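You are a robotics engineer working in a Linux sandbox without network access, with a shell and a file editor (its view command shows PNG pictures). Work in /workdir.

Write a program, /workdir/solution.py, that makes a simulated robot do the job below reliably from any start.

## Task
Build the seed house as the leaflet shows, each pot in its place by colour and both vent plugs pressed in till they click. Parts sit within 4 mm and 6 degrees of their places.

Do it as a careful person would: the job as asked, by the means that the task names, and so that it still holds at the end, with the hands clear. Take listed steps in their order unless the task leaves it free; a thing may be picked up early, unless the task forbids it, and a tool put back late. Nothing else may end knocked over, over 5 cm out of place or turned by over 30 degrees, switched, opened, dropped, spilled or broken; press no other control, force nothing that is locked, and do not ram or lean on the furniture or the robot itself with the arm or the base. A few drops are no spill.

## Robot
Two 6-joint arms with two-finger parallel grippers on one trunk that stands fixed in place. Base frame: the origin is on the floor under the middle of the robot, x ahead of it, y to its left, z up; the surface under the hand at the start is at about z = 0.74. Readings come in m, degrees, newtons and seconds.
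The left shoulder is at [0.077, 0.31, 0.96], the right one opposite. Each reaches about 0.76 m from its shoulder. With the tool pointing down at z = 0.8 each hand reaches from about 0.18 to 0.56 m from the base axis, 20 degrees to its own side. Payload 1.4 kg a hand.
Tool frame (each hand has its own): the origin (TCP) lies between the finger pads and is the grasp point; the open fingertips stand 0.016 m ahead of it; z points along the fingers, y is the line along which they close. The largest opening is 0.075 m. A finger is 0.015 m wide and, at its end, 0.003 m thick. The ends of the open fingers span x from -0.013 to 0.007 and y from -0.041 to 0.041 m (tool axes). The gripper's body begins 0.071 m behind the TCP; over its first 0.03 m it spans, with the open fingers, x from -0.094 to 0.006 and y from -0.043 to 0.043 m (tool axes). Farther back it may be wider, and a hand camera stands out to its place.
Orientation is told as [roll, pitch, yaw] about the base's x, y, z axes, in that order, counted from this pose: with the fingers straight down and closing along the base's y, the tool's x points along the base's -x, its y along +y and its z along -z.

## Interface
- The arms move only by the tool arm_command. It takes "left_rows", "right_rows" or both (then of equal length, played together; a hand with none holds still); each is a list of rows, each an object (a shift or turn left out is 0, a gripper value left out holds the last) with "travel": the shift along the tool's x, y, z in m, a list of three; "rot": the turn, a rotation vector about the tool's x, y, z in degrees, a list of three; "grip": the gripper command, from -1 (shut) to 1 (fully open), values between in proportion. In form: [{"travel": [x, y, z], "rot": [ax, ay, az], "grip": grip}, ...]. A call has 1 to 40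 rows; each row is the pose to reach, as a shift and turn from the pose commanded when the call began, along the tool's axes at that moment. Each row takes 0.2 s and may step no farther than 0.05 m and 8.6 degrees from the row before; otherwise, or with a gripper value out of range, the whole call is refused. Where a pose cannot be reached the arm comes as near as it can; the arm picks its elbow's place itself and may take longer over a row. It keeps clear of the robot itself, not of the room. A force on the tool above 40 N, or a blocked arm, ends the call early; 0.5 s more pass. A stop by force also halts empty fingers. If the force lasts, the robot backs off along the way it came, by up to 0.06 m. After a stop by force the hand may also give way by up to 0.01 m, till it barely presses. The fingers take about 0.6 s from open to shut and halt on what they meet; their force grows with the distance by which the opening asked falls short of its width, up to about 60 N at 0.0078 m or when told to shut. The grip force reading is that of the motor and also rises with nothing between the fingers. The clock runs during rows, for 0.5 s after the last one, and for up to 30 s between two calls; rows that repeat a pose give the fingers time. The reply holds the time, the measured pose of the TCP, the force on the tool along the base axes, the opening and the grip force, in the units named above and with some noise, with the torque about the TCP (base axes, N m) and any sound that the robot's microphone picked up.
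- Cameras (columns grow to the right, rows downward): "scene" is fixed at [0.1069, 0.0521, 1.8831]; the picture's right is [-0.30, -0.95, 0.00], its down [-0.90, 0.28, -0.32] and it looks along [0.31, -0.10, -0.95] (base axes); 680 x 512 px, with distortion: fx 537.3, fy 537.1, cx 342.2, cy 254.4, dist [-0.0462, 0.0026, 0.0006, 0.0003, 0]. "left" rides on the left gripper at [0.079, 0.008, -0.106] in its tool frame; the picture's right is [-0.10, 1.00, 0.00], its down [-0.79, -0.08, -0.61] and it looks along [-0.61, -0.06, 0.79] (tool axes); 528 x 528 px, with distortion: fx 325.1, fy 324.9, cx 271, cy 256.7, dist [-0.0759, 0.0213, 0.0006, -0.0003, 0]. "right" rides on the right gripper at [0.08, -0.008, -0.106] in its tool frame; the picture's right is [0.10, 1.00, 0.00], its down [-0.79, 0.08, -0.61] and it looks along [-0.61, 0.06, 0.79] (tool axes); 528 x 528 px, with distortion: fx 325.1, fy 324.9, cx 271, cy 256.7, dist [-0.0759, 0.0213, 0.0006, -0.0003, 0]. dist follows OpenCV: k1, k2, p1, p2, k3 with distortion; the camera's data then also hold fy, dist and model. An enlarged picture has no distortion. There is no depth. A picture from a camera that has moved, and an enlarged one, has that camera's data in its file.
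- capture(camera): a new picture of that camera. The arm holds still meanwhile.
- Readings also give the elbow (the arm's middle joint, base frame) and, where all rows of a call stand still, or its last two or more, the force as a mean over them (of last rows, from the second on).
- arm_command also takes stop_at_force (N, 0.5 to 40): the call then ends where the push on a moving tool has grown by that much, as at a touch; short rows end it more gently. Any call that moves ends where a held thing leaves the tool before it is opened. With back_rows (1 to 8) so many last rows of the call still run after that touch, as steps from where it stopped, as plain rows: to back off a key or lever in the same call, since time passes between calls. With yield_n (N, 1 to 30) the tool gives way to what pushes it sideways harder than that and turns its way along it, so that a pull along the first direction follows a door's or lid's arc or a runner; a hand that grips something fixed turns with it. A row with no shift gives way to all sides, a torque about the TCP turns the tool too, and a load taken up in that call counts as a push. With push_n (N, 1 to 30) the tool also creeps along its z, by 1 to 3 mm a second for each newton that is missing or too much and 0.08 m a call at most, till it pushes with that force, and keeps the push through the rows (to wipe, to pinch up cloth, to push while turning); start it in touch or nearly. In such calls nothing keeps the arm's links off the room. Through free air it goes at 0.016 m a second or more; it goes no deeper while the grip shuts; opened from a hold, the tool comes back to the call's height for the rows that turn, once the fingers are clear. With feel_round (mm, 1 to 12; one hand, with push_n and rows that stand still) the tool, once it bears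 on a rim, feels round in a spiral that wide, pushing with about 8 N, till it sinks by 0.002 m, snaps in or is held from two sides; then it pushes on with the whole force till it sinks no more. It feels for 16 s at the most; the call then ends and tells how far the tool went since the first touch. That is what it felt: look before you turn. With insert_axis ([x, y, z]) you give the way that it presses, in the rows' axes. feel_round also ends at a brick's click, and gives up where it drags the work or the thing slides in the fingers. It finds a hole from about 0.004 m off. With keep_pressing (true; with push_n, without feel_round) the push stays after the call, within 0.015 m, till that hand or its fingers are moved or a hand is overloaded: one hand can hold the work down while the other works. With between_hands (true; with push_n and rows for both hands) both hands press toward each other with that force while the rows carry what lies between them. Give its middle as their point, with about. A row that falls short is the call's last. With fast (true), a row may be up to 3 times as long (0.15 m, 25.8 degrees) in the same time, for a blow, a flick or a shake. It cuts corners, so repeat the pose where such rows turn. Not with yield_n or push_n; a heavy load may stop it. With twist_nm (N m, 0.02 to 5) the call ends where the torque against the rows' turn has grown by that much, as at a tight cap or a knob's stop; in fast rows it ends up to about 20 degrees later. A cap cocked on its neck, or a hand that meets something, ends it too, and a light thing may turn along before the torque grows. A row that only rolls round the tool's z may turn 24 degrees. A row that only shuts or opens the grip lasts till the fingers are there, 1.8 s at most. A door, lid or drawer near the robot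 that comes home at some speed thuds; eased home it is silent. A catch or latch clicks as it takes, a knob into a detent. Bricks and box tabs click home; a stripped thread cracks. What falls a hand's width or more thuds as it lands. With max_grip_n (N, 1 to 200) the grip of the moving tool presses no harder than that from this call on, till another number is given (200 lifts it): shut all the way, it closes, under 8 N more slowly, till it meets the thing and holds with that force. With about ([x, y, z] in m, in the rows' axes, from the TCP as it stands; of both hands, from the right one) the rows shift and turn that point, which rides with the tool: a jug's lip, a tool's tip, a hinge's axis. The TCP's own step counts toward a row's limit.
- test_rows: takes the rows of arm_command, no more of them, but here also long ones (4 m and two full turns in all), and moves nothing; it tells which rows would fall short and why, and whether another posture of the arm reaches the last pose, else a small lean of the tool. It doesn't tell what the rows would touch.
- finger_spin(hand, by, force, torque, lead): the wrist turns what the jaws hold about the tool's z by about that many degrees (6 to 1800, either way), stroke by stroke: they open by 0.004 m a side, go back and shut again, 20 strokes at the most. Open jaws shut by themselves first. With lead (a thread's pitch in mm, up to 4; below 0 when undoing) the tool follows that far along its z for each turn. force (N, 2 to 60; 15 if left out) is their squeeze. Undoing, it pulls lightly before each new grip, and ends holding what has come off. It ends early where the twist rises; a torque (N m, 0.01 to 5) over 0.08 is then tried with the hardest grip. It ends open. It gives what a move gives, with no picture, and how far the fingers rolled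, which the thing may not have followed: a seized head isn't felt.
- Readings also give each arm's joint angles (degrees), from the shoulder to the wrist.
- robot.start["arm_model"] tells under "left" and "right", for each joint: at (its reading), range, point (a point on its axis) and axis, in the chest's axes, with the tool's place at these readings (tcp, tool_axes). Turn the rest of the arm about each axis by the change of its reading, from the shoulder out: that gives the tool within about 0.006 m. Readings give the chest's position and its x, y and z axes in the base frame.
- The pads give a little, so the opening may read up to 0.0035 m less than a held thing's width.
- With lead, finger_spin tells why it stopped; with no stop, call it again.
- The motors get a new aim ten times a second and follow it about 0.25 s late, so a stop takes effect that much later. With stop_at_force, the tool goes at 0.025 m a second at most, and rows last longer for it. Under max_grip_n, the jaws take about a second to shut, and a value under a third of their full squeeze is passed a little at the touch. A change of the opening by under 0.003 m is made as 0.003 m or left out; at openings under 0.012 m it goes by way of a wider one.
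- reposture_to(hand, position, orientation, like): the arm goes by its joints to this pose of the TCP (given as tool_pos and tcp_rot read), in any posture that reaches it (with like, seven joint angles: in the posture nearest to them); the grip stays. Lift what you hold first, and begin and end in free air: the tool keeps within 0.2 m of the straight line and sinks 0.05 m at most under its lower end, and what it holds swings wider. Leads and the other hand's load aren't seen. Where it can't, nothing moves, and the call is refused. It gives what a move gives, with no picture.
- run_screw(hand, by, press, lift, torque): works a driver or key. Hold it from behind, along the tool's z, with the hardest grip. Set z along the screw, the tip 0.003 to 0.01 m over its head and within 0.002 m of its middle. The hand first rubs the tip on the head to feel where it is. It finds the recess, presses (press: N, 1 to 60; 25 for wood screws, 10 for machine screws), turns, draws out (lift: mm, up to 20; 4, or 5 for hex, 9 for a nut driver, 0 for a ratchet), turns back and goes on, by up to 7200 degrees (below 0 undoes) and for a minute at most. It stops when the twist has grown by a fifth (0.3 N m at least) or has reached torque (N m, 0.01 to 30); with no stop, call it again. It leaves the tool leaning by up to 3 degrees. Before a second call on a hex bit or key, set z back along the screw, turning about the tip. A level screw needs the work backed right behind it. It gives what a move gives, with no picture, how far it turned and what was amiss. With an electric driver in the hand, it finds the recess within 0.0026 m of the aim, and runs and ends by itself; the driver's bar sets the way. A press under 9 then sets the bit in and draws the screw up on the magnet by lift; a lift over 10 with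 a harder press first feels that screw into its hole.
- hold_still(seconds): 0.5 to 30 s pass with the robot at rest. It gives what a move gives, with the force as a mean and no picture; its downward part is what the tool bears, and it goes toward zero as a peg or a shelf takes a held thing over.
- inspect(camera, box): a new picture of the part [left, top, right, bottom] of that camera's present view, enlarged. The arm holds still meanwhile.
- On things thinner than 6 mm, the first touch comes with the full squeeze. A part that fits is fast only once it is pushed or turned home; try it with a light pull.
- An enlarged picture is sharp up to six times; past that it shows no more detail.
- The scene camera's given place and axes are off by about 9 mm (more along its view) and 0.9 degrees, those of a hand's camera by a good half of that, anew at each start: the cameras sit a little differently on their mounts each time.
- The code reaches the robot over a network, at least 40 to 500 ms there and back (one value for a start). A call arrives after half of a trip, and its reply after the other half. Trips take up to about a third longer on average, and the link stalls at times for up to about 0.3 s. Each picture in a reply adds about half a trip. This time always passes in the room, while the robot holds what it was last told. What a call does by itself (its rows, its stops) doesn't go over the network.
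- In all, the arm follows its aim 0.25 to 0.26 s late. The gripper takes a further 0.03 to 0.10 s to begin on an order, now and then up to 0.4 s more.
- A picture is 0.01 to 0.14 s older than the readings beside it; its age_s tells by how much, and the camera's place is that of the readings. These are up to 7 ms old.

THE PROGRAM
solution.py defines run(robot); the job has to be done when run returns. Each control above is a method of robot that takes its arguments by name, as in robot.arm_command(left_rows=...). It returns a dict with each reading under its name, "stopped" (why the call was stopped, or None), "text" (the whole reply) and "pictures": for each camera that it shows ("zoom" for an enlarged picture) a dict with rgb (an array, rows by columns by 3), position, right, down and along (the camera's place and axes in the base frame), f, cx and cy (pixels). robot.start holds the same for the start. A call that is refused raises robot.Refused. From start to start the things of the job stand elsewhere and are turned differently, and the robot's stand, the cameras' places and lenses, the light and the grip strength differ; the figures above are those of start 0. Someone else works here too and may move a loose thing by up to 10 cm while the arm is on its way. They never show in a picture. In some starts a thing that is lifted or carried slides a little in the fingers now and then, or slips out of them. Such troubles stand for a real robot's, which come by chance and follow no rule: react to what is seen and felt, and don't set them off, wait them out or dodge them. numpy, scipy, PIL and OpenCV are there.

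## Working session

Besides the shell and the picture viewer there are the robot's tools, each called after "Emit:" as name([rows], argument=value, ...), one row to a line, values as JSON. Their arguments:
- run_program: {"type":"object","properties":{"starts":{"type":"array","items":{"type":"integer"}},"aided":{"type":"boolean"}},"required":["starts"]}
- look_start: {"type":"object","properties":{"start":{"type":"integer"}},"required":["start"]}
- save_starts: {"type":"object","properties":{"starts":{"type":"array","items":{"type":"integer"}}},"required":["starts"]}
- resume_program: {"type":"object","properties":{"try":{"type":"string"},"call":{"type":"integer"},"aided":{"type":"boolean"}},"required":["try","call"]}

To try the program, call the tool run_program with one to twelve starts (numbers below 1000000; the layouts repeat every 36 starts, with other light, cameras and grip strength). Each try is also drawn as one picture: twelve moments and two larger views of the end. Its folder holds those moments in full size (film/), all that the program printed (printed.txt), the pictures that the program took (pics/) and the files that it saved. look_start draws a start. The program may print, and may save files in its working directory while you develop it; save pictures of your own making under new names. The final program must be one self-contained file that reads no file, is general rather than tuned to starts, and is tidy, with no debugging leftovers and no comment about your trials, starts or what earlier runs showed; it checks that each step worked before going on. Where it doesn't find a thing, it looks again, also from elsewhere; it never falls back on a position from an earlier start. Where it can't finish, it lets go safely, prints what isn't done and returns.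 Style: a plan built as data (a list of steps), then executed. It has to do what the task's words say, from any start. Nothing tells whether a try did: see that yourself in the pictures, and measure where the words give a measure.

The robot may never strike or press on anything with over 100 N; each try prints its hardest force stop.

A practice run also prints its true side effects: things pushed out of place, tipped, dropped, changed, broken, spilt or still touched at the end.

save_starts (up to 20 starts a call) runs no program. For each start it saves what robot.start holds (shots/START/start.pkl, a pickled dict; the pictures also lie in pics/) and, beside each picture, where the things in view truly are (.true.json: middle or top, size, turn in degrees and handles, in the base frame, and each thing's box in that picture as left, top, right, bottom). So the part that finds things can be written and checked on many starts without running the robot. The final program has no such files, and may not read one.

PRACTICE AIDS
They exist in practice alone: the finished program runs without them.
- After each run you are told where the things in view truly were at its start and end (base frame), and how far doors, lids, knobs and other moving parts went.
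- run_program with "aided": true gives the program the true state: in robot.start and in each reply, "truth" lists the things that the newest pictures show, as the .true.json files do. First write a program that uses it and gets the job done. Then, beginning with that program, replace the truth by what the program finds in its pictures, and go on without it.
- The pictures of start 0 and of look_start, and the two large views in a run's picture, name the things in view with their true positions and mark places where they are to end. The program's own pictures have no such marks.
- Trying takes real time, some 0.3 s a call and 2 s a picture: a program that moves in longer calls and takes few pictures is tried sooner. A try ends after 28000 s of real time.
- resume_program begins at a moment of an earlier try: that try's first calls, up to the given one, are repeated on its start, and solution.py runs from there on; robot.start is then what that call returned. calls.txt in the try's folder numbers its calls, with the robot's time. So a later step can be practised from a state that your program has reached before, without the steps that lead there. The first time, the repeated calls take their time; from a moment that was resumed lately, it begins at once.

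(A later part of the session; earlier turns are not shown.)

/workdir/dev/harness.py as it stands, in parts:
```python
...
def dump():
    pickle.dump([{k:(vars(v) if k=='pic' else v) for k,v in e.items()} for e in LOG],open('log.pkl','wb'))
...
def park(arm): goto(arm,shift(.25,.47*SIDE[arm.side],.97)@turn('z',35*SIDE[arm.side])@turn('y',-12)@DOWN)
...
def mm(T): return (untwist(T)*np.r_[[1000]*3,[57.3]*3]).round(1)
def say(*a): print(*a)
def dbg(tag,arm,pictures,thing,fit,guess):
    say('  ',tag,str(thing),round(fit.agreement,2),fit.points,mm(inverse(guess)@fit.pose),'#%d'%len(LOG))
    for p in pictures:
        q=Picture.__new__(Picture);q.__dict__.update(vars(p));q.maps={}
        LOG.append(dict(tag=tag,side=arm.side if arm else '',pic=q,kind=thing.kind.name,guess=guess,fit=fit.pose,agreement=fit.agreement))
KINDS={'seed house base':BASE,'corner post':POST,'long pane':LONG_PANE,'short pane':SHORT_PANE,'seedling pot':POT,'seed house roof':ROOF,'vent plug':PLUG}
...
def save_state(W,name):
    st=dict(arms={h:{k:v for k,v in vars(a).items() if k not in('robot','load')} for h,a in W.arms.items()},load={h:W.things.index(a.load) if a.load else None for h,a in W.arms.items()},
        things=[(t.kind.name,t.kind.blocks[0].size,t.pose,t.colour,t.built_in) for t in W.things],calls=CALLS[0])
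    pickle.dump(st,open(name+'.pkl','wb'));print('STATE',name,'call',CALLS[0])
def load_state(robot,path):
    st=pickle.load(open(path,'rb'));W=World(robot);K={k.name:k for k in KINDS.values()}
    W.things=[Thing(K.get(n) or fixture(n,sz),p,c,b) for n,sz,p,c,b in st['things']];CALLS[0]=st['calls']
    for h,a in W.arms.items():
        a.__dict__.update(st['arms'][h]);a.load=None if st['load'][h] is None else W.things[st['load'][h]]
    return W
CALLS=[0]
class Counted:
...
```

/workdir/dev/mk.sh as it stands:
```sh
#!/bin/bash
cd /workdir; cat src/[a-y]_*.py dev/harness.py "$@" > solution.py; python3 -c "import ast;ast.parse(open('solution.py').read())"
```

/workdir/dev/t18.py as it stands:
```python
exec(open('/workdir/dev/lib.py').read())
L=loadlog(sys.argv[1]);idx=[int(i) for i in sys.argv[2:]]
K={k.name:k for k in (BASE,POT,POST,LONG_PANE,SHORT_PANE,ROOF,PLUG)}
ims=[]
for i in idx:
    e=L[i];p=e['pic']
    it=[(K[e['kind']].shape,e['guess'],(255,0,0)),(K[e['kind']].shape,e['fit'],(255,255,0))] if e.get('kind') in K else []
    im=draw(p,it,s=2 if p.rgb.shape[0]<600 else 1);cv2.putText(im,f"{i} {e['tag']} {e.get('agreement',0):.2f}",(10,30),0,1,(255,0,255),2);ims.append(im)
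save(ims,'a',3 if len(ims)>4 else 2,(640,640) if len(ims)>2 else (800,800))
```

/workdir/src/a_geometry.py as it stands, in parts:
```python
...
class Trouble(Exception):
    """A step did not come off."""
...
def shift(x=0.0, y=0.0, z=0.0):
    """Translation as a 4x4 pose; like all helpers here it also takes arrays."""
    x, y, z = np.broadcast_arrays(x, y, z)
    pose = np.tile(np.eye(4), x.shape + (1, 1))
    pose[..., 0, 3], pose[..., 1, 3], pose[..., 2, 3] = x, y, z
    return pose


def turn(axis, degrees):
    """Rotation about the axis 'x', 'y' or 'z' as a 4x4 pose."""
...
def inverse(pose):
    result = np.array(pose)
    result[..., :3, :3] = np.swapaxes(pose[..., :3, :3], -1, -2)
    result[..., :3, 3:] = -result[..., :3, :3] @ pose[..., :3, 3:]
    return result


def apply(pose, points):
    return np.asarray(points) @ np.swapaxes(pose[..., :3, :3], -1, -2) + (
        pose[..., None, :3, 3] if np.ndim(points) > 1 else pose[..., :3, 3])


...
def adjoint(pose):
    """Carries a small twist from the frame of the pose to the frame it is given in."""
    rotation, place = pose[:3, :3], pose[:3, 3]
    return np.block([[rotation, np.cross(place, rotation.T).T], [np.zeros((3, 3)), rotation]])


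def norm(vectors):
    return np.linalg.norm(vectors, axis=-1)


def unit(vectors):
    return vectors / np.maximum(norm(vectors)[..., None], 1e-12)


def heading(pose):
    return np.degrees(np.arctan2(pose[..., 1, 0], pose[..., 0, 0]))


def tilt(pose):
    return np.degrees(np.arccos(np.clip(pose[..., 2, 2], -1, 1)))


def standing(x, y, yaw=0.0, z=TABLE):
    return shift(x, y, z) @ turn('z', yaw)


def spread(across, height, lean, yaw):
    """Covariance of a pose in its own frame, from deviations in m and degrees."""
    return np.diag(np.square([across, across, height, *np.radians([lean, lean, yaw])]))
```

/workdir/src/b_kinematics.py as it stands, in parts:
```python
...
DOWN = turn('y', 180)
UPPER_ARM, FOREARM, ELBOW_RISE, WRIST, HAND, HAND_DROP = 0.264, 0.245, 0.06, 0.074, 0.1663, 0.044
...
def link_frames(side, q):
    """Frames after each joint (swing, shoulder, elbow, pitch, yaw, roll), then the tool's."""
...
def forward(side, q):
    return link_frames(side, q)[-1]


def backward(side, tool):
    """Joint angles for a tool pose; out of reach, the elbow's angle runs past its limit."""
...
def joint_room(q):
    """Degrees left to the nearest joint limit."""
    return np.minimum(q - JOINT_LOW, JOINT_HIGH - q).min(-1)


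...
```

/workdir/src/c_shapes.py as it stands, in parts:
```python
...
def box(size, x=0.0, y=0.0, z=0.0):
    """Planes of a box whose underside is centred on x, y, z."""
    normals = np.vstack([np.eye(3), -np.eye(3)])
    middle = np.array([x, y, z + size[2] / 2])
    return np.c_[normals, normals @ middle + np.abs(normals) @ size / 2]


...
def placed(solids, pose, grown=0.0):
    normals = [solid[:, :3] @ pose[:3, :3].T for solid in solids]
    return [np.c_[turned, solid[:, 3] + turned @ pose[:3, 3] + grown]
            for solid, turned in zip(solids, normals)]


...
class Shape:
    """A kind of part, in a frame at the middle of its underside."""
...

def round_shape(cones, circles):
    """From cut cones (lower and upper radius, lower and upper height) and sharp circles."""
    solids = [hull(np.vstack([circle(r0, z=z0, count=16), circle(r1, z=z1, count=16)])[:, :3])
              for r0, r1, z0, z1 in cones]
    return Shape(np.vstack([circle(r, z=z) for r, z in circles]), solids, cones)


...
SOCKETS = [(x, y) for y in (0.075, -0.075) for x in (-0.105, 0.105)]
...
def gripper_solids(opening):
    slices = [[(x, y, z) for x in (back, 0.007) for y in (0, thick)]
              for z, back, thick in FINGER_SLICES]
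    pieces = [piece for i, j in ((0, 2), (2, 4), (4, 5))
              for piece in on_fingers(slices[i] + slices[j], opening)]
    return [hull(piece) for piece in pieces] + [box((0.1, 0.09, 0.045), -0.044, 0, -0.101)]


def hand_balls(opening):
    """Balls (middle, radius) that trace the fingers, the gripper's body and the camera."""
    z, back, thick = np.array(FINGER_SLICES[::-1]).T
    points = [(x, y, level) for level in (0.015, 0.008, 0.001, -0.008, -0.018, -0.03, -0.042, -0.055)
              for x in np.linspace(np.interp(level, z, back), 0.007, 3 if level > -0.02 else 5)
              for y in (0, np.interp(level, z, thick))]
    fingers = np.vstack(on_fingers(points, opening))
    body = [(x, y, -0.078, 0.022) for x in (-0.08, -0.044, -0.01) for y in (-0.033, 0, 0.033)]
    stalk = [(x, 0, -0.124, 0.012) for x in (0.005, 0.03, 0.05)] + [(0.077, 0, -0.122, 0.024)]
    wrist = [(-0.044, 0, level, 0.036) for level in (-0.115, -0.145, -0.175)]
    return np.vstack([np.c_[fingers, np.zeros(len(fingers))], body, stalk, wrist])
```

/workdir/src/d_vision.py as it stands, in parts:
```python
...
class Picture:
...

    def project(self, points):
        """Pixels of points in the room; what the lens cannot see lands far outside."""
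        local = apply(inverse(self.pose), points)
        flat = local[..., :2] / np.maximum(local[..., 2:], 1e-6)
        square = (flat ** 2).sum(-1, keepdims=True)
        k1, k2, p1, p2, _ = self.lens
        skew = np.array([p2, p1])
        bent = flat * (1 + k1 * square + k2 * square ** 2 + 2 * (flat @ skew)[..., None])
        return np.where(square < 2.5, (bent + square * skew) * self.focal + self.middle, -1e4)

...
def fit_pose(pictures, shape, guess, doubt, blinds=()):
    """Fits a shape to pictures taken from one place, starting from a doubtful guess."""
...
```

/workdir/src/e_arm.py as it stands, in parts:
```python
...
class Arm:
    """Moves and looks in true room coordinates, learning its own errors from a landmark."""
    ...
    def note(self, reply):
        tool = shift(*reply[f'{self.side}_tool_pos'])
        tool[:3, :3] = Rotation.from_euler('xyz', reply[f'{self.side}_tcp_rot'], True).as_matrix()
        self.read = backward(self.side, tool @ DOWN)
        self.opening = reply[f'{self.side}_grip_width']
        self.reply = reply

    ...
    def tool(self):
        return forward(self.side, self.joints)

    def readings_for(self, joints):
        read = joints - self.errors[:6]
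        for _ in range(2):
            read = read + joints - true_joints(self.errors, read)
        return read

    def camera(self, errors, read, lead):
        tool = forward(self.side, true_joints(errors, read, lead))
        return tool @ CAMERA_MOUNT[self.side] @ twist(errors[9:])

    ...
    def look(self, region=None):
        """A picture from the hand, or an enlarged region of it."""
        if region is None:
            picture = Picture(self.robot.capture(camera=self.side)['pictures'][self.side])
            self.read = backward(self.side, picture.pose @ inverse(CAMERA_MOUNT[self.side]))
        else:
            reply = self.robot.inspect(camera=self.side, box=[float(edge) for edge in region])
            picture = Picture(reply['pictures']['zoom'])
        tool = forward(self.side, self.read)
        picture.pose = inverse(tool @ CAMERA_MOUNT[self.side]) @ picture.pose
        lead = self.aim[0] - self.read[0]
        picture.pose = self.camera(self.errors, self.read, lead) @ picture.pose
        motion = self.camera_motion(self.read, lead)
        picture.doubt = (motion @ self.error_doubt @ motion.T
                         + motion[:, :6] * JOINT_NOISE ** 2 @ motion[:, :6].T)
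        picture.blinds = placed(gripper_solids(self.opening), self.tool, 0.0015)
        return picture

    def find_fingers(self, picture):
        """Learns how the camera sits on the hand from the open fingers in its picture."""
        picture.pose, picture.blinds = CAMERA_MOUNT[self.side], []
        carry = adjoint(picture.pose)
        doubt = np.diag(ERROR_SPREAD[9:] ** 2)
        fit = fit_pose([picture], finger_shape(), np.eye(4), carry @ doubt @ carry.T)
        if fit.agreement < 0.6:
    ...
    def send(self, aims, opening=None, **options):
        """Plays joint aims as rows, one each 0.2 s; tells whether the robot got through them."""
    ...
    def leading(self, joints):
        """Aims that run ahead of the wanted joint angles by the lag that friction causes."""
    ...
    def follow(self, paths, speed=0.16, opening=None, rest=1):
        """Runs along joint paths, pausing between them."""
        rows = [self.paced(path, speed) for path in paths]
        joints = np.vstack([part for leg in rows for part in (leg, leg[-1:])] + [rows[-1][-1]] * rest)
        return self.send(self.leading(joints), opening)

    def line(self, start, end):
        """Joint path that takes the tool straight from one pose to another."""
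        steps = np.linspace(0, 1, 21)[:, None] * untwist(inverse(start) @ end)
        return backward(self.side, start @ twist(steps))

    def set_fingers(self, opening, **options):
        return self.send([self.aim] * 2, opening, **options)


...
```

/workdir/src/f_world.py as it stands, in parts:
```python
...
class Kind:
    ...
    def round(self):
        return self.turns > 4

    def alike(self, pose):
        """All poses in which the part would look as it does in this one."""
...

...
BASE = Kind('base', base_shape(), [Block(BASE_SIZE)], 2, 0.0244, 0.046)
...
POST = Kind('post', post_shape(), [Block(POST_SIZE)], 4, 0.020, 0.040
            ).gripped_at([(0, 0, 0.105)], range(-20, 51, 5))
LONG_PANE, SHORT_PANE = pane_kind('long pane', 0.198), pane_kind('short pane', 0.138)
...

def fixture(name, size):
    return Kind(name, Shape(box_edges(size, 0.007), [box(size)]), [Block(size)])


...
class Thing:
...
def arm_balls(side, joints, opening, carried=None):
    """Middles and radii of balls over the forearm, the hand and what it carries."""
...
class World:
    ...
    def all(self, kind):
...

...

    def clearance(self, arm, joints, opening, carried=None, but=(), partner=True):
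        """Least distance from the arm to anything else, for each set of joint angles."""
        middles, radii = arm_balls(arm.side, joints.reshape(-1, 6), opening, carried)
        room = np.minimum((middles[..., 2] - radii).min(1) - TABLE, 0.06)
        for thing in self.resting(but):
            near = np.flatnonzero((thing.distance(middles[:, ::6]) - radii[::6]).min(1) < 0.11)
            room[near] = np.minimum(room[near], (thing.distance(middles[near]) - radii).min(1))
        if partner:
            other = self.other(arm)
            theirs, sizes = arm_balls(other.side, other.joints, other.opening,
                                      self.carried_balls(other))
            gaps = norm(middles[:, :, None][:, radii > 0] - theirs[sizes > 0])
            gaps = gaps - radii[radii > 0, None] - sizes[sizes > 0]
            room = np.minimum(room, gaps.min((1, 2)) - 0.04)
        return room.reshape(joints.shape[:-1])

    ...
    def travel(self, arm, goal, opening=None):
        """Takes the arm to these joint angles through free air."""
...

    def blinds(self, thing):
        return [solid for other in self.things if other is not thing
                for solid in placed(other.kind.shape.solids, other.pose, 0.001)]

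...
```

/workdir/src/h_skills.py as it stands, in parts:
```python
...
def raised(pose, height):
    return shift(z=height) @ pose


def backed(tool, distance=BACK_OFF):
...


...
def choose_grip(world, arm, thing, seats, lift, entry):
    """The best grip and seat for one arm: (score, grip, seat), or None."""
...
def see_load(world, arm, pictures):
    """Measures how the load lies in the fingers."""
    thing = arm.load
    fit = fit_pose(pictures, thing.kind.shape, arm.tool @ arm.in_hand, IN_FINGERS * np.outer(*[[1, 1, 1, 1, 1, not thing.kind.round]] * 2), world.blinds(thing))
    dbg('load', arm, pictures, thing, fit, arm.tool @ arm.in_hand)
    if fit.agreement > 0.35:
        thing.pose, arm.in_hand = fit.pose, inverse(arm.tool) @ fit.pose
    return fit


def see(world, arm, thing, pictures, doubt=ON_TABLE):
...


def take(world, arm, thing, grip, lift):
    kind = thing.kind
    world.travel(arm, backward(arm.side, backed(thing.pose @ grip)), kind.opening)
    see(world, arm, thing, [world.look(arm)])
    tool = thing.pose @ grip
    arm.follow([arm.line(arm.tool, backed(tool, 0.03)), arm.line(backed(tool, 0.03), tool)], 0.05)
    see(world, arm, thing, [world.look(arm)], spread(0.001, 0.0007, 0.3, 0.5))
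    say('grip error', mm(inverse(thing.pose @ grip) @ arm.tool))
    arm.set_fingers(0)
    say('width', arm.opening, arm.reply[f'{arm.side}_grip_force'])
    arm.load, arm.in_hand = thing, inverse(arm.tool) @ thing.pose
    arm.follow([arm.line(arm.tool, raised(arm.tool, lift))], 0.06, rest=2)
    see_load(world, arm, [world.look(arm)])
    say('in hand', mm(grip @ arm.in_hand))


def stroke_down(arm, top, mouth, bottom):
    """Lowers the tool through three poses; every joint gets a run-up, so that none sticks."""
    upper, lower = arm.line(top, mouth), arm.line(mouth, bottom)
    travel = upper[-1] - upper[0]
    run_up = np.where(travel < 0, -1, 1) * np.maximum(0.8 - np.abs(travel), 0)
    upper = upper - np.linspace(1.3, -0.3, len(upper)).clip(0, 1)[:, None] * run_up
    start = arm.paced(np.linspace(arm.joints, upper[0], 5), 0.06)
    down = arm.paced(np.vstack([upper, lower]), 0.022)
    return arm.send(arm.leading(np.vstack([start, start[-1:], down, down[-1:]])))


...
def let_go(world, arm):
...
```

```bash
cd /workdir && python3 - <<'E'
s=open('src/f_world.py').read()
a=s.index('    def blinds(self, thing):')
s=s[:a]+'''    def blinds(self, but):
        """Solids of all things but some."""
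        return [solid for thing in self.things if thing not in but
                for solid in placed(thing.kind.shape.solids, thing.pose, 0.001)]

    def look(self, arm, close_ups=()):
        """A picture from the hand, followed by enlargements around groups of points."""
        pictures = [arm.look()]
        for points in close_ups:
            pixels = pictures[0].project(points)
            half = np.clip(np.ptp(pixels, axis=0).max() / 2 + 12, 48, 200)
            middle = np.clip((pixels.min(0) + pixels.max(0)) / 2, half, pictures[0].size - 1 - half)
            pictures.append(arm.look([*middle - half, *middle + half]))
        other = self.other(arm)
        for picture in pictures:
            picture.blinds += other.solids()
        for holder in (arm, other):
            if holder.load:
                holder.load.pose = holder.tool @ holder.in_hand
        return pictures

    def measure(self, thing, pictures, doubt, guess=None):
        """Fits a thing where it is believed to be, allowing for the camera's own error."""
        guess = thing.pose if guess is None else guess
        carry = adjoint(inverse(guess) @ pictures[0].pose)
        doubt = doubt + carry @ pictures[0].doubt @ carry.T
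        if thing.kind.round:
            doubt = doubt * np.outer(*[[1, 1, 1, 1, 1, 0]] * 2)
        return fit_pose(pictures, thing.kind.shape, guess, doubt, self.blinds([thing]))

    def register(self, pictures, marks, doubt):
        """Corrects the pictures' pose by things that are taken to be where they are believed."""
        origin = marks[0].pose
        shape = joined([(mark.kind.shape, inverse(origin) @ mark.pose) for mark in marks])
        carry = adjoint(inverse(origin) @ pictures[0].pose)
        doubt = doubt + carry @ pictures[0].doubt @ carry.T
        fit = fit_pose(pictures, shape, origin, doubt, self.blinds(marks))
        dbg('register', None, pictures, Thing(Kind('house', shape, []), origin), fit, origin)
        if fit.agreement < GOOD_FIT:
            return False
        carry = np.linalg.inv(carry)
        doubt = carry @ np.linalg.inv(np.linalg.inv(doubt) + fit.information) @ carry.T
        for picture in pictures:
            picture.move(origin @ inverse(fit.pose))
            picture.doubt = doubt
        return True

    def viewpoints(self, arm, points, near, far, lowest=20, highest=80):
        """Joint angles from which the hand's camera has all these points above its fingers."""
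        count, middle = 6000, points.mean(0)
        low = [0, 90 - highest, 0, -25, -30, near]
        around, down, spin, sideways, upward, distance = self.random.uniform(
            low, [360, 90 - lowest, 360, 25, -5, far], (count, 6)).T
        cameras = (shift(*middle) @ turn('z', around) @ turn('y', 180 + down) @ shift(z=-distance)
                   @ turn('z', spin) @ turn('x', upward) @ turn('y', sideways * 0.6))
        local = apply(inverse(cameras), points)
        right, below = local[..., 0] / local[..., 2], local[..., 1] / local[..., 2]
        framed = (np.abs(right) < 0.68) & (below > -0.68) & (below < 0.5 * np.abs(right) - 0.16)
        joints = backward(arm.side, cameras[framed.all(1)] @ inverse(arm.mount))
        return joints[joint_room(arm.readings_for(joints)) > 8]
'''
s=s.replace("def fixture(name, size):","GOOD_FIT = 0.5\n\n\ndef fixture(name, size):")
s=s.replace("def clearance(self, arm, joints, opening, carried=None, but=(), partner=True):","def clearance(self, arm, joints, opening, carried=None, but=(), partner=True):")
open('src/f_world.py','w').write(s)
s=open('src/e_arm.py').read()
s=s.replace('''        picture.blinds = placed(gripper_solids(self.opening), self.tool, 0.0015)
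        return picture
''','''        picture.blinds = placed(gripper_solids(self.opening), self.tool, 0.0015)
        return picture

    def solids(self):
        """What of this arm may hide things from the other hand's camera."""
        frames = link_frames(self.side, self.joints)
        return (placed(gripper_solids(self.opening) + WRIST_SOLIDS, frames[-1], 0.003)
                + placed([box((FOREARM + 0.12, 0.08, 0.09), FOREARM / 2, 0, 0.015)], frames[2]))
''')
open('src/e_arm.py','w').write(s)
s=open('src/c_shapes.py').read()
s=s.replace('''def round_shape(''','''def joined(parts):
    """One shape from shapes and their poses."""
    edges = [np.c_[apply(pose, shape.edges[:, :3]), shape.edges[:, 3:] @ pose[:3, :3].T]
             for shape, pose in parts]
    return Shape(np.vstack(edges), [s for shape, pose in parts for s in placed(shape.solids, pose)])


def round_shape(''')
s=s.replace('''def hand_balls(''','''WRIST_SOLIDS = [box((0.08, 0.08, 0.17), -0.044, 0, -0.27), box((0.11, 0.045, 0.045), 0.05, 0, -0.145)]


def hand_balls(''')
open('src/c_shapes.py','w').write(s)
s=open('src/d_vision.py').read()
s=s.replace('''    def project(self, points):''','''    def move(self, correction):
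        self.pose, self.blinds = correction @ self.pose, placed(self.blinds, correction)

    def project(self, points):''')
open('src/d_vision.py','w').write(s)
s=open('dev/harness.py').read()
s=s.replace("kind=thing.kind.name,","kind=thing.kind.name,edges=thing.kind.shape.edges if thing.kind.name=='house' else None,solids=thing.kind.shape.solids if thing.kind.name=='house' else None,")
s+='''
FORCES=[]
_send=Arm.send
def send_logged(self,*a,**k):
    r=_send(self,*a,**k);h=self.side;FORCES.append((h,self.aim.copy(),self.read.copy(),self.reply[h+'_force'],self.reply[h+'_wrist_torque'],self.reply['stopped']))
    pickle.dump(FORCES,open('forces.pkl','wb'));return r
Arm.send=send_logged
'''
open('dev/harness.py','w').write(s)
s=open('dev/t18.py').read()
s=s.replace("    it=[","    if e.get('edges') is not None: K['house']=Kind('house',Shape(e['edges'],e['solids']),[])\n    it=[")
open('dev/t18.py','w').write(s)
E
cat > dev/x6.py <<'E'
def watch(W,arm,points,normal,worker_path):
    worker=W.other(arm);Q=np.vstack([W.viewpoints(arm,points,.2,.4,20,55) for _ in range(3)])
    eyes=(forward(arm.side,Q)@arm.mount)[:,:3,3];d=points.mean(0)-eyes
    sc=-norm(d)*10-abs(abs(unit(d)@normal)-.65)*3-np.abs(Q-arm.joints).max(1)/300
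    mid,rad=arm_balls(worker.side,worker_path,worker.opening);mid=mid[:,rad>0].reshape(-1,3);rad=np.tile(rad[rad>0],len(worker_path))
    for i in np.argsort(-sc):
        m,r=arm_balls(arm.side,Q[i],arm.opening)
        if (norm(m[:,None]-mid)-r[:,None]-rad).min()<.05: continue
        rays=np.linspace(eyes[i],points,14).reshape(-1,3)
        if (norm(rays[:,None]-mid)-rad).min()<.005: continue
        if W.clearance(arm,Q[i],arm.opening)<.03: continue
        print('watch',len(Q),eyes[i],Q[i]);return Q[i]
def pane_transfer(W,arm,thing,local,B):
    entry=.1027;other=W.other(arm)
    best=choose_grip(W,arm,thing,thing.kind.alike(B.pose@local),.045,entry)
    if best is None: print('no grip',thing,thing.pose[:3,3]);return False
    score,grip,seat=best
    print('==',arm.side,thing,'score',round(score,1),'lean',tilt(grip@DOWN).round(),grip[:3,3],'call',CALLS[0])
    kind=thing.kind
    W.travel(arm,backward(arm.side,backed(thing.pose@grip)),kind.opening)
    see(W,arm,thing,W.look(arm));tool=thing.pose@grip
    arm.follow([arm.line(arm.tool,backed(tool,.03)),arm.line(backed(tool,.03),tool)],.05)
    arm.set_fingers(0);arm.load,arm.in_hand=thing,inverse(arm.tool)@thing.pose
    arm.in_hand[1,3]=0
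    arm.follow([arm.line(arm.tool,raised(arm.tool,.045))],.06,rest=2)
    W.travel(arm,backward(arm.side,raised(seat,entry+.015)@inverse(arm.in_hand)))
    L=kind.blocks[0].size[0]/2;corners=apply(seat,[(-L,0,entry),(L,0,entry)])
    W.travel(other,watch(W,other,corners,seat[:3,1],backward(arm.side,np.array([raised(seat,z)@inverse(arm.in_hand) for z in(0,.06,.12)]))))
    marks=[B]+[p for p in W.all(POST)]
    def observe(doubt):
        ps=W.look(other,[c[None] for c in corners])
        ok=W.register(ps,marks,spread(.001,.0005,.1,.3))
        g=thing.pose;f=W.measure(thing,ps,doubt);dbg('held',arm,ps,thing,f,g)
        thing.pose=f.pose;arm.in_hand=inverse(arm.tool)@f.pose
    observe(spread(.004,.002,1.5,1.5));print('hover',mm(raised(inverse(seat)@thing.pose,-entry)))
    nudge=np.zeros(3);way=None
    for attempt in range(6):
        aimed=shift(*nudge[:2])@seat@turn('z',nudge[2])@inverse(arm.in_hand)
        way=stroke_down(arm,raised(aimed,entry+.014),raised(aimed,entry+.002),raised(aimed,entry-.008),way)
        felt=arm.tool@arm.in_hand
        observe(spread(.001,.001,.5,.5));off=inverse(seat)@thing.pose
        say('landed',mm(raised(off,-entry)),mm(raised(inverse(seat)@felt,-entry)),(arm.aim-arm.read).round(1))
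        if off[2,3]<entry-.004: break
        nudge-=.7*np.r_[felt[:2,3]-seat[:2,3],heading(inverse(seat)@felt)]
    else: raise Trouble('no')
    arm.follow([arm.line(arm.tool,raised(seat,-.001)@inverse(arm.in_hand))],.04)
    say('seated',mm(inverse(seat)@arm.tool@arm.in_hand),arm.reply[f'{arm.side}_force'],(arm.aim-arm.read).round(1))
    let_go(W,arm);thing.pose=seat;park(other)
def run(robot):
    robot=Counted(robot)
    try:
        W=load_state(robot,'/workdir/runs/013_start0/s.pkl');L,R=W.arms['left'],W.arms['right'];B=W.all(BASE)[0]
        for p in W.all(POST): p.pose=min((B.pose@shift(*s,.0057) for s in SOCKETS),key=lambda T:norm(T[:3,3]-p.pose[:3,3]))
        lp,sp=W.all(LONG_PANE),W.all(SHORT_PANE)
        W.things.append(Thing(fixture('rack',(.11,.17,.03)),standing(.433,-.24,-5)))
        pane_transfer(W,R,lp[0],standing(0,-.075,0,.028),B)
        pane_transfer(W,R,lp[1],standing(0,.075,0,.028),B)
        pane_transfer(W,R,sp[0],standing(-.105,0,90,.028),B)
        pane_transfer(W,R,sp[1],standing(.105,0,90,.028),B)
        park(R);save_state(W,'s')
    finally: dump()
E
python3 - <<'E'
s=open('/workdir/src/h_skills.py').read()
s=s.replace("def stroke_down(arm, top, mouth, bottom):","def stroke_down(arm, top, mouth, bottom, way=None):")
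s=s.replace("    run_up = np.where(travel < 0, -1, 1) * np.maximum(0.8 - np.abs(travel), 0)\n","    way = np.where(travel < 0, -1, 1) if way is None else way\n    run_up = way * np.maximum(0.8 - way * travel, 0)\n")
s=s.replace("    return arm.send(arm.leading(np.vstack([start, start[-1:], down, down[-1:]])))","    arm.send(arm.leading(np.vstack([start, start[-1:], down, down[-1:]])))\n    return way")
s=s.replace("[world.look(arm)]","world.look(arm)").replace("world.blinds(thing)","world.blinds([thing])")
open('/workdir/src/h_skills.py','w').write(s)
E
dev/mk.sh dev/x6.py
```

```text
(no output)
```

Emit:
resume_program(try="013_start0", call=168)

```text
start 0: the program ran to its end; ended at 593 s after 85 calls; force stops 0; side effects: none; picture: runs/015_start0/film.png
truly, at the start (base frame, m): seed house base middle [0.5, -0.016, 0.754], turned 17.0 degrees; seedling pot middle [0.279, 0.008, 0.763], turned 113.0 degrees; seedling pot middle [0.476, 0.172, 0.763], turned -38.0 degrees; seedling pot middle [0.371, 0.35, 0.763], turned 139.0 degrees; seedling pot middle [0.503, 0.279, 0.763], turned 78.0 degrees; seedling pot middle [0.402, 0.271, 0.763], turned -133.0 degrees; seedling pot middle [0.312, 0.174, 0.763], turned 158.0 degrees; corner post middle [0.447, -0.399, 0.808], turned -92.0 degrees; corner post middle [0.499, -0.402, 0.808], turned -92.0 degrees; corner post middle [0.395, -0.397, 0.808], turned -92.0 degrees; corner post middle [0.343, -0.395, 0.808], turned -92.0 degrees; long pane middle [0.436, -0.294, 0.796], turned -5.0 degrees; long pane middle [0.439, -0.258, 0.796], turned -5.0 degrees; short pane middle [0.442, -0.223, 0.796], turned -5.0 degrees; short pane middle [0.445, -0.187, 0.796], turned -5.0 degrees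; seed house roof middle [0.544, 0.467, 0.758], turned -71.0 degrees
truly, at the end (base frame, m): seed house base middle [0.426, -0.016, 0.754], turned 2.0 degrees; seedling pot middle [0.279, 0.008, 0.763], turned 113.0 degrees; seedling pot middle [0.49, -0.044, 0.773], turned -58.0 degrees; seedling pot middle [0.371, 0.35, 0.763], turned 139.0 degrees; seedling pot middle [0.503, 0.279, 0.763], turned 78.0 degrees; seedling pot middle [0.402, 0.271, 0.763], turned -133.0 degrees; seedling pot middle [0.424, 0.017, 0.773], turned 163.0 degrees; corner post middle [0.528, 0.063, 0.808], turned -88.0 degrees; corner post middle [0.534, -0.087, 0.809], turned -89.0 degrees; corner post middle [0.318, 0.055, 0.808], turned 2.0 degrees; corner post middle [0.324, -0.095, 0.809], turned -88.0 degrees; long pane middle [0.434, -0.158, 0.768], turned 1.0 degrees; long pane middle [0.422, 0.059, 0.818], turned 2.0 degrees; short pane middle [0.321, -0.021, 0.818], turned 92.0 degrees; short pane middle [0.543, -0.007, 0.818], turned 91.0 degrees; seed house roof middle [0.544, 0.467, 0.758], turned -71.0 degrees
 long pane 0.87 191 [-2.4  1.6 -0.9  1.1  0.5 -0.5] #17
hover [-5.   0.9 11.9  0.8  0.8 -0.4]
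   register house 0.79 875 [ 4.9  0.3  5.8 -0.  -1.3  0.1] #20
   held long pane 0.87 205 [-0.6 -0.4  0.6 -0.1  0.3  0.2] #23
landed [-0.8 -2.4  2.3  0.4  0.1  0. ] [-0.2 -1.9  1.7  0.5 -0.1 -0.2] [ 0.5 -0.   1.3 -1.6 -0.7  0.4]
   register house 0.62 889 [ 4.3  0.4  6.3 -0.  -1.1  0.3] #26
   held long pane 0.84 211 [ 0.8 -0.3 -0.4  0.  -0.3 -0.4] #29
landed [ 6.3 -0.2 -1.  -0.1 -1.7 -0.5] [ 5.5  0.1 -0.6 -0.1 -1.4 -0.2] [ 0.2 -0.5  1.2 -0.6  0.7  0.5]
   register house 0.81 845 [ 4.3  0.4  6.1 -0.  -1.3  0. ] #32
   held long pane 0.89 206 [-0.4  0.2  0.4 -0.   0.3  0.4] #35
landed [-5.1 -1.   2.2  0.3  0.2  0.5] [-4.7 -1.1  1.8  0.4 -0.1  0.1] [ 0.4  0.1  1.  -1.6 -0.6  0.4]
   register house 0.64 822 [ 4.9 -0.1  5.8  0.  -1.3  0.2] #38
   held long pane 0.88 222 [-0.2  0.5 -0.6 -0.2 -0.1 -0.1] #41
landed [ -0.4   0.4 -12.5  -0.5   0.3  -0.1] [ -0.2  -0.  -12.   -0.4   0.4  -0.1] [ 0.4 -1.4  0.6 -0.7 -0.5  0.3]
seated [-3.1  0.7  0.4 -0.3  0.4  0.2] [2.8, 3.7, 5.1] [-0.2  0.8  1.3 -1.6  0.3 -0.5]
== right short pane score 12.1 lean 10.0 [0.02 0.   0.09] call 216
   see short pane 0.76 115 [ 0.9 -2.6 -0.  -0.1 -0.   0.1] #44
watch 1741 [0.15 0.23 1.  ] [ 11.51   1.81 151.79  36.97 -69.17 -30.86]
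   register house 0.76 1050 [ 7.3  0.5  7.4  0.4 -1.5  0. ] #45
   held short pane 0.88 336 [-1.  -1.2 -1.8  0.2  0.6  0.2] #48
hover [ 0.4  1.7 11.2  0.8  0.7  0.4]
   register house 0.75 1021 [ 7.   0.8  7.3  0.2 -1.3  0.1] #51
   held short pane 0.86 340 [ 0.2 -0.4 -0.1 -0.1 -0.2 -0.1] #54
landed [ 0.2  1.  -8.7  0.2 -0.  -0.1] [ 0.   1.5 -8.6  0.3  0.1 -0.1] [-0.3 -1.2  0.8 -0.8  0.4 -0.6]
seated [-0.8  1.  -0.   0.3 -0.  -0.2] [0.2, 1.9, 4.4] [-0.2  1.   0.7 -0.9 -0.5 -0.5]
== right short pane score 1.5 lean 45.0 [-0.02  0.    0.09] call 234
   see short pane 0.81 172 [ 0.7 -5.6  1.1 -0.1 -0.2 -0.7] #57
watch 1358 [0.4  0.11 1.  ] [-12.45  28.66  92.55  23.69 -34.58 -53.46]
   register house 0.87 613 [-0.7  0.8 -1.  -0.   0.1 -0. ] #58
   held short pane 0.88 281 [-3.3  3.  -0.3 -0.9  0.6 -0.2] #61
hover [-3.5 -0.3 11.3 -1.2  0.8 -0.3]
   register house 0.62 573 [-0.9  1.2 -0.6 -0.1 -0.  -0.1] #64
   held short pane 0.39 315 [ 3.4 -0.6 -2.7 -0.1  0.7  0.4] #67
landed [ 6.9 -5.3 -7.2 -1.1 -0.1  0.4] [ 3.4 -4.6 -4.6 -0.9 -0.8  0.1] [ 0.3 -0.8  0.7  0.5  0.   0.4]
seated [ 5.7 -6.3  2.5 -1.1 -1.8  0.2] [-6.2, -1.3, 0.0] [-0.1  1.   0.4  1.3 -1.  -0.2]
STATE s call 253
```

```bash
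cd /workdir && head -16 runs/015_start0/printed.txt; python3 dev/t18.py runs/015_start0 1 4 7 10 11 12
```

```text
== right long pane score 14.1 lean 15.0 [0.   0.   0.09] call 168
   see long pane 0.72 160 [ 0.6 -4.   0.2 -0.2 -0.  -0. ] #0
watch 966 [0.51 0.09 1.05] [-11.82  70.45  34.9   80.58 -66.42 -74.78]
   register house 0.91 961 [ 0.4 -0.6  1.1 -0.4  0.2  0.3] #1
   held long pane 0.89 301 [-2.   1.9 -1.3  0.7  0.1 -0.1] #4
hover [-4.   2.1 10.7  0.3  0.6 -0.2]
   register house 0.62 905 [ 0.5  1.1  0.  -0.1  0.1  0.4] #7
   held long pane 0.92 323 [ 0.7 -1.8  1.4 -1.2  0.2 -0.3] #10
landed [ 0.1 -6.5 -5.9 -1.8  0.4 -0.5] [-0.6 -4.8 -7.3 -0.6  0.2 -0.3] [ 0.5 -0.9  0.7 -1.1  0.9  0.5]
seated [ 2.3 -9.2  2.  -1.8 -0.3 -0.6] [2.7, 2.0, 5.4] [ 0.2  1.   1.3 -1.8  2.2 -0.4]
== right long pane score 12.3 lean 30.0 [0.   0.   0.09] call 186
   see long pane 0.79 169 [ 1.4 -4.3  0.8 -0.4 -0.1 -0.1] #13
watch 1330 [0.31 0.2  1.  ] [   5.48   11.33  148.99   -5.01  -54.22 -103.98]
   register house 0.84 894 [ 4.8  0.5  5.8  0.1 -1.2  0.3] #14
   held long pane 0.87 191 [-2.4  1.6 -0.9  1.1  0.5 -0.5] #17
hover [-5.   0.9 11.9  0.8  0.8 -0.4]
```

View /workdir/pics/a.png

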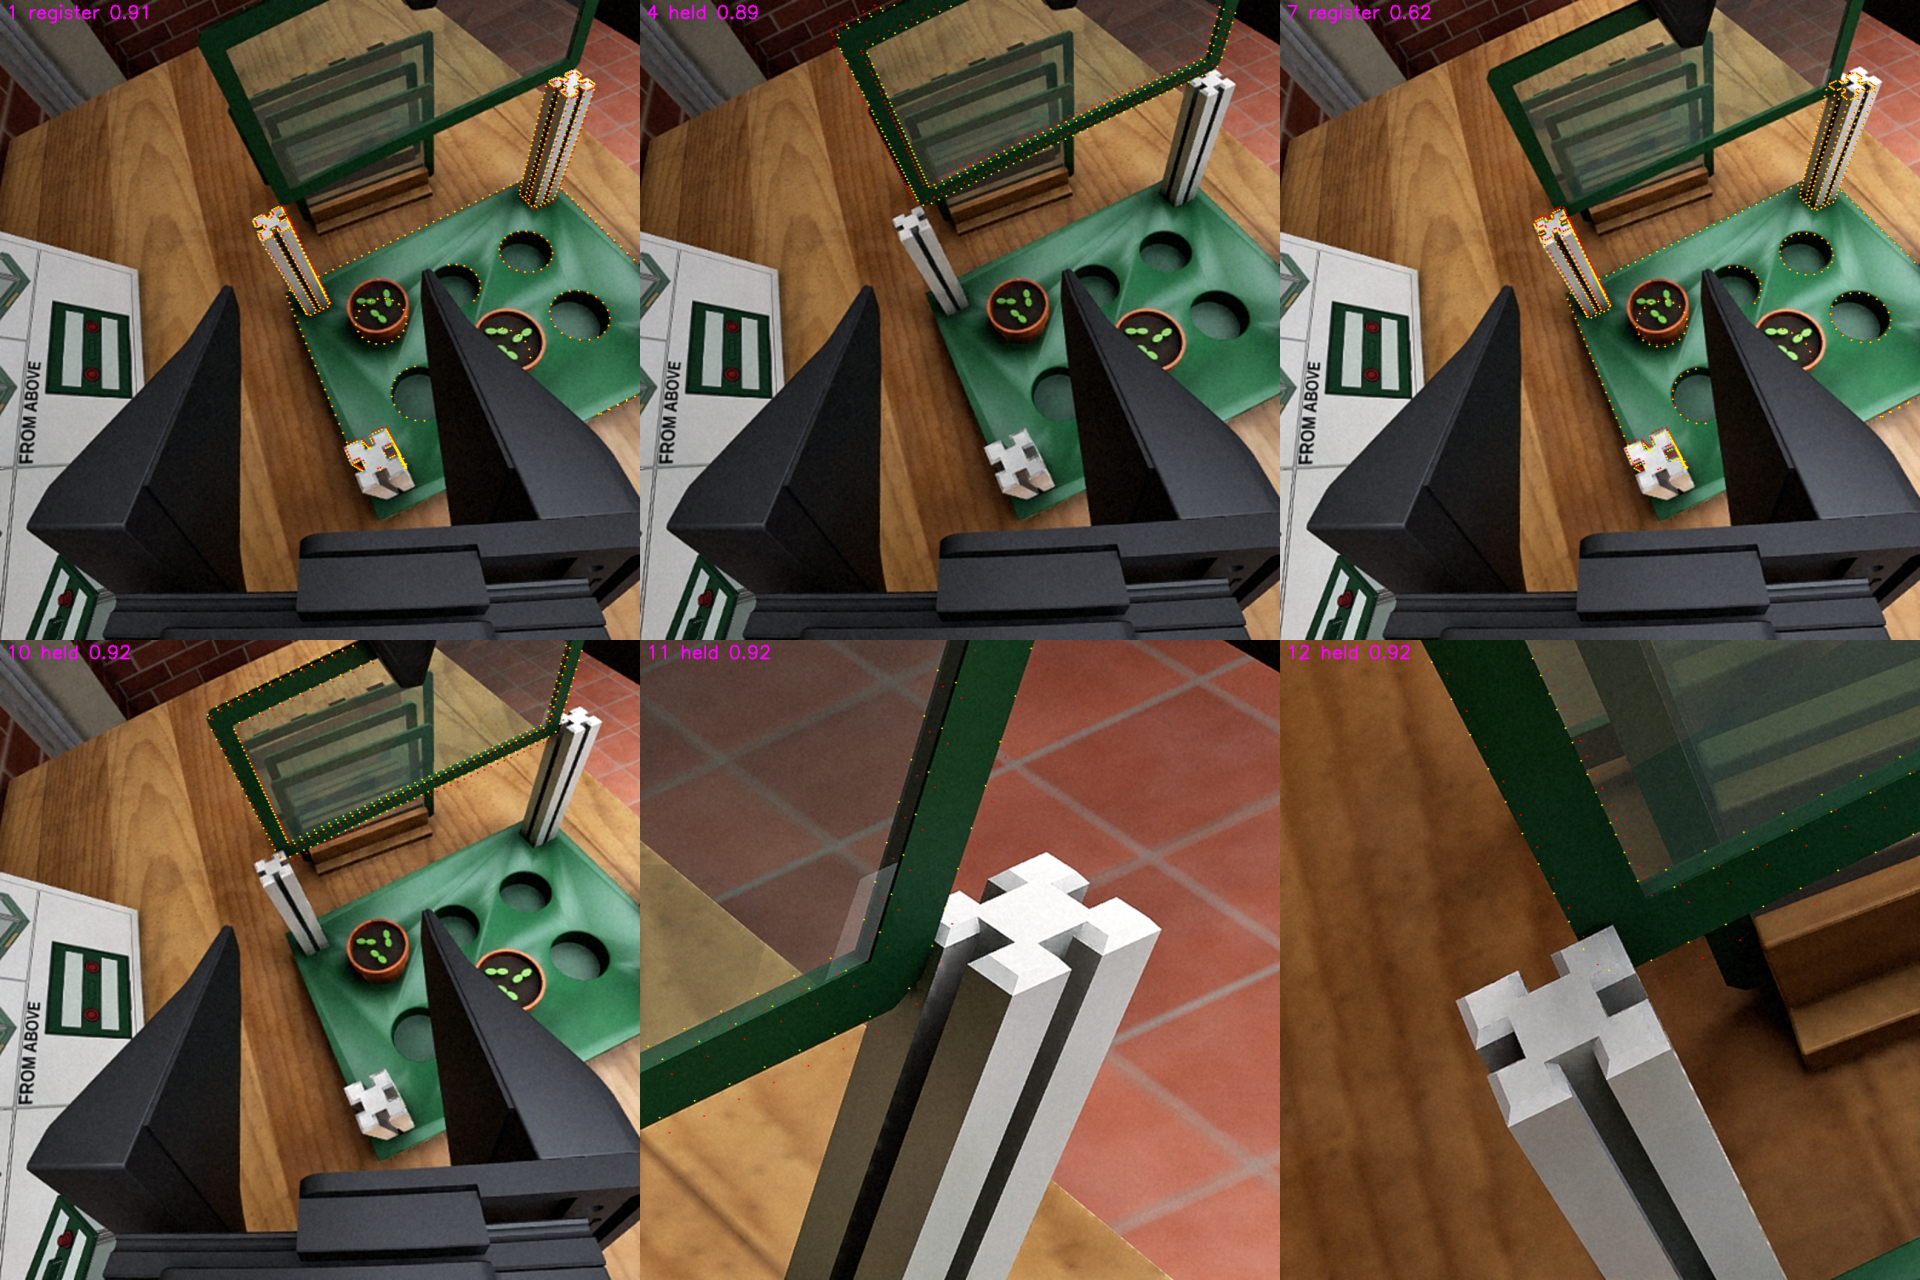

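```bash
cd /workdir && cat > dev/t21.py <<'E'
exec(open('/workdir/dev/lib.py').read())
F=pickle.load(open(sys.argv[1]+'/forces.pkl','rb'))
def jac(side,q):
    T=forward(side,q);M=forward(side,q+np.eye(6)*1e-3)
    return np.c_[M[:,:3,3]-T[:3,3],Rotation.from_matrix(M[:,:3,:3]@T[:3,:3].T).as_rotvec()].T/np.radians(1e-3)
tau=np.array([jac(h,r).T@np.r_[f,t] for h,a,r,f,t,s in F]);d=np.radians([r-a for h,a,r,f,t,s in F])
for j in range(6):
    k=np.polyfit(d[:,j],tau[:,j],1);print(j,k,np.std(tau[:,j]-np.polyval(k,d[:,j])),np.std(tau[:,j]))
for h,a,r,f,t,s in F[:30]: print(h,(a-r).round(2),f,t)
E
python3 dev/t21.py runs/015_start0
cat > dev/x7.py <<'E'
def run(robot):
    robot=Counted(robot)
    W=load_state(robot,'/workdir/runs/013_start0/s.pkl');L,R=W.arms['left'],W.arms['right']
    T=shift(.42,-.09,1.0)@turn('y',-15)@DOWN
    W.travel(R,backward('right',T))
    for sign in (1,-1):
        for step in (.1,.25):
            R.send([R.aim-sign*1.5]*2);R.send([R.aim+sign*1.0,R.aim+sign*2.0,R.aim+sign*3.0,R.aim+sign*3.0]);print('lag',R.aim-R.read)
            r=R.read.copy();out=[]
            for i in range(8):
                R.send([R.aim+sign*step]*2);out.append(R.read-r);r=R.read.copy()
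            print(sign,step);print(np.array(out).T*sign,R.aim-R.read)
    r=R.read.copy();R.note(robot.hold_still(seconds=10));print('creep',R.read-r)
E
dev/mk.sh dev/x7.py
```

```text
0 [2.59  0.069] 0.5874599665402499 0.5879068189482799
1 [ 4.012 -0.327] 1.0792698397279963 1.081020396555005
2 [24.434 -0.513] 1.2891578748736854 1.4374128506292785
3 [-3.011 -0.27 ] 1.066678289715119 1.0700877964452513
4 [2.69  0.007] 0.16699235473213048 0.17204972458901058
5 [2.357 0.03 ] 0.163643366227452 0.16557233674492058
right [ 0.21  0.56 -0.36 -0.51 -0.36  0.43] [-3.8, -1.3, 0.6] [0.06, 0.05, 0.07]
right [-0.31  0.73  0.54 -0.98 -0.1  -0.45] [-0.4, 0.8, 2.3] [0.05, 0.07, -0.03]
right [-0.3   0.75  0.29 -0.44 -0.07 -0.44] [-1.1, 0.4, 2.7] [0.1, 0.06, -0.03]
right [-0.22 -0.89 -0.98  0.45 -0.12 -0.43] [-0.3, -0.3, -3.6] [0.04, -0.07, 0.02]
right [ 0.11 -1.25  0.48 -0.65 -0.36  0.19] [6.0, 2.7, 1.2] [0.01, 0.12, 0.03]
left [-0.13  0.84 -0.47  0.89 -0.47 -0.17] [-7.0, 1.4, 0.2] [0.06, -0.11, 0.01]
right [ 0.48 -0.87  0.72 -1.14  0.92  0.48] [3.8, 1.2, 0.8] [-0.09, 0.01, 0.03]
right [ 0.16  0.95  1.31 -1.84  2.25 -0.42] [2.7, 2.0, 5.4] [-0.25, 0.48, -0.15]
right [ 0.15  0.75  0.63 -0.95  0.91 -0.43] [0.6, 0.4, 2.7] [-0.11, 0.03, -0.05]
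right [ 0.32 -0.9  -0.82  0.68 -0.34  0.56] [0.5, 0.0, -2.9] [0.03, -0.07, 0.05]
left [ 0.1  -0.42  0.21 -0.63  0.62  0.14] [3.8, 2.4, 2.1] [-0.09, 0.0, -0.02]
right [-0.29 -0.59  0.34 -0.58 -0.19 -0.43] [4.8, 3.1, 0.1] [0.02, 0.06, -0.01]
right [-0.27  0.66 -0.38 -0.97  0.48 -0.3 ] [-4.9, 0.8, 0.7] [-0.02, 0.05, -0.06]
right [-0.23  0.72 -0.51 -0.59  0.48 -0.32] [-3.1, 0.5, 1.2] [-0.05, 0.09, 0.01]
right [-0.17 -1.1  -0.74  0.36  0.13 -0.13] [0.9, 0.7, -2.4] [0.02, -0.08, -0.03]
right [ 0.16  0.92 -1.02  0.46 -0.56  0.4 ] [-4.8, -7.2, -3.4] [0.03, 0.0, 0.05]
left [-0.13  0.55  0.32 -0.42 -0.63 -0.02] [0.2, 2.4, 2.4] [0.05, 0.07, 0.04]
right [ 0.46 -0.04  1.26 -1.64 -0.71  0.4 ] [4.8, 5.9, 5.7] [-0.14, 0.47, 0.09]
right [ 0.21 -0.49  1.2  -0.64  0.68  0.54] [5.2, 5.2, 3.9] [-0.1, -0.04, 0.03]
right [ 0.37  0.13  1.   -1.62 -0.63  0.43] [3.9, 4.6, 5.7] [-0.14, 0.48, 0.06]
right [ 0.38 -1.38  0.63 -0.65 -0.48  0.34] [5.3, 5.9, 1.7] [-0.06, 0.04, 0.04]
right [-0.22  0.77  1.35 -1.63  0.29 -0.48] [2.8, 3.7, 5.1] [-0.15, 0.43, -0.1]
right [-0.16  0.92 -0.22 -0.39  0.02 -0.25] [0.7, 1.3, 1.4] [-0.06, 0.06, -0.08]
right [ 0.15 -1.17 -0.14  0.14 -0.32  0.32] [2.6, 3.6, 0.0] [0.02, 0.04, 0.08]
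left [ 0.19 -0.53 -0.68  0.53  0.44  0.24] [1.9, 0.4, -2.2] [0.02, -0.09, 0.04]
right [-0.15  0.79  0.37 -0.59  0.38 -0.2 ] [-0.5, -0.3, 2.4] [-0.04, 0.05, -0.1]
right [-0.18  0.67  0.66 -0.92 -0.21 -0.59] [0.3, 0.6, 2.0] [0.02, 0.07, -0.05]
right [-0.17  0.66  0.65 -0.89 -0.26 -0.38] [0.1, 0.2, 3.4] [-0.02, 0.1, -0.07]
right [-0.2  -1.08 -0.93  0.65 -0.14 -0.42] [-0.3, 0.6, -3.0] [0.07, -0.05, -0.01]
right [ 0.11 -1.47  1.   -0.9   0.08 -0.51] [3.9, 4.8, 2.2] [-0.06, 0.03, -0.07]
```

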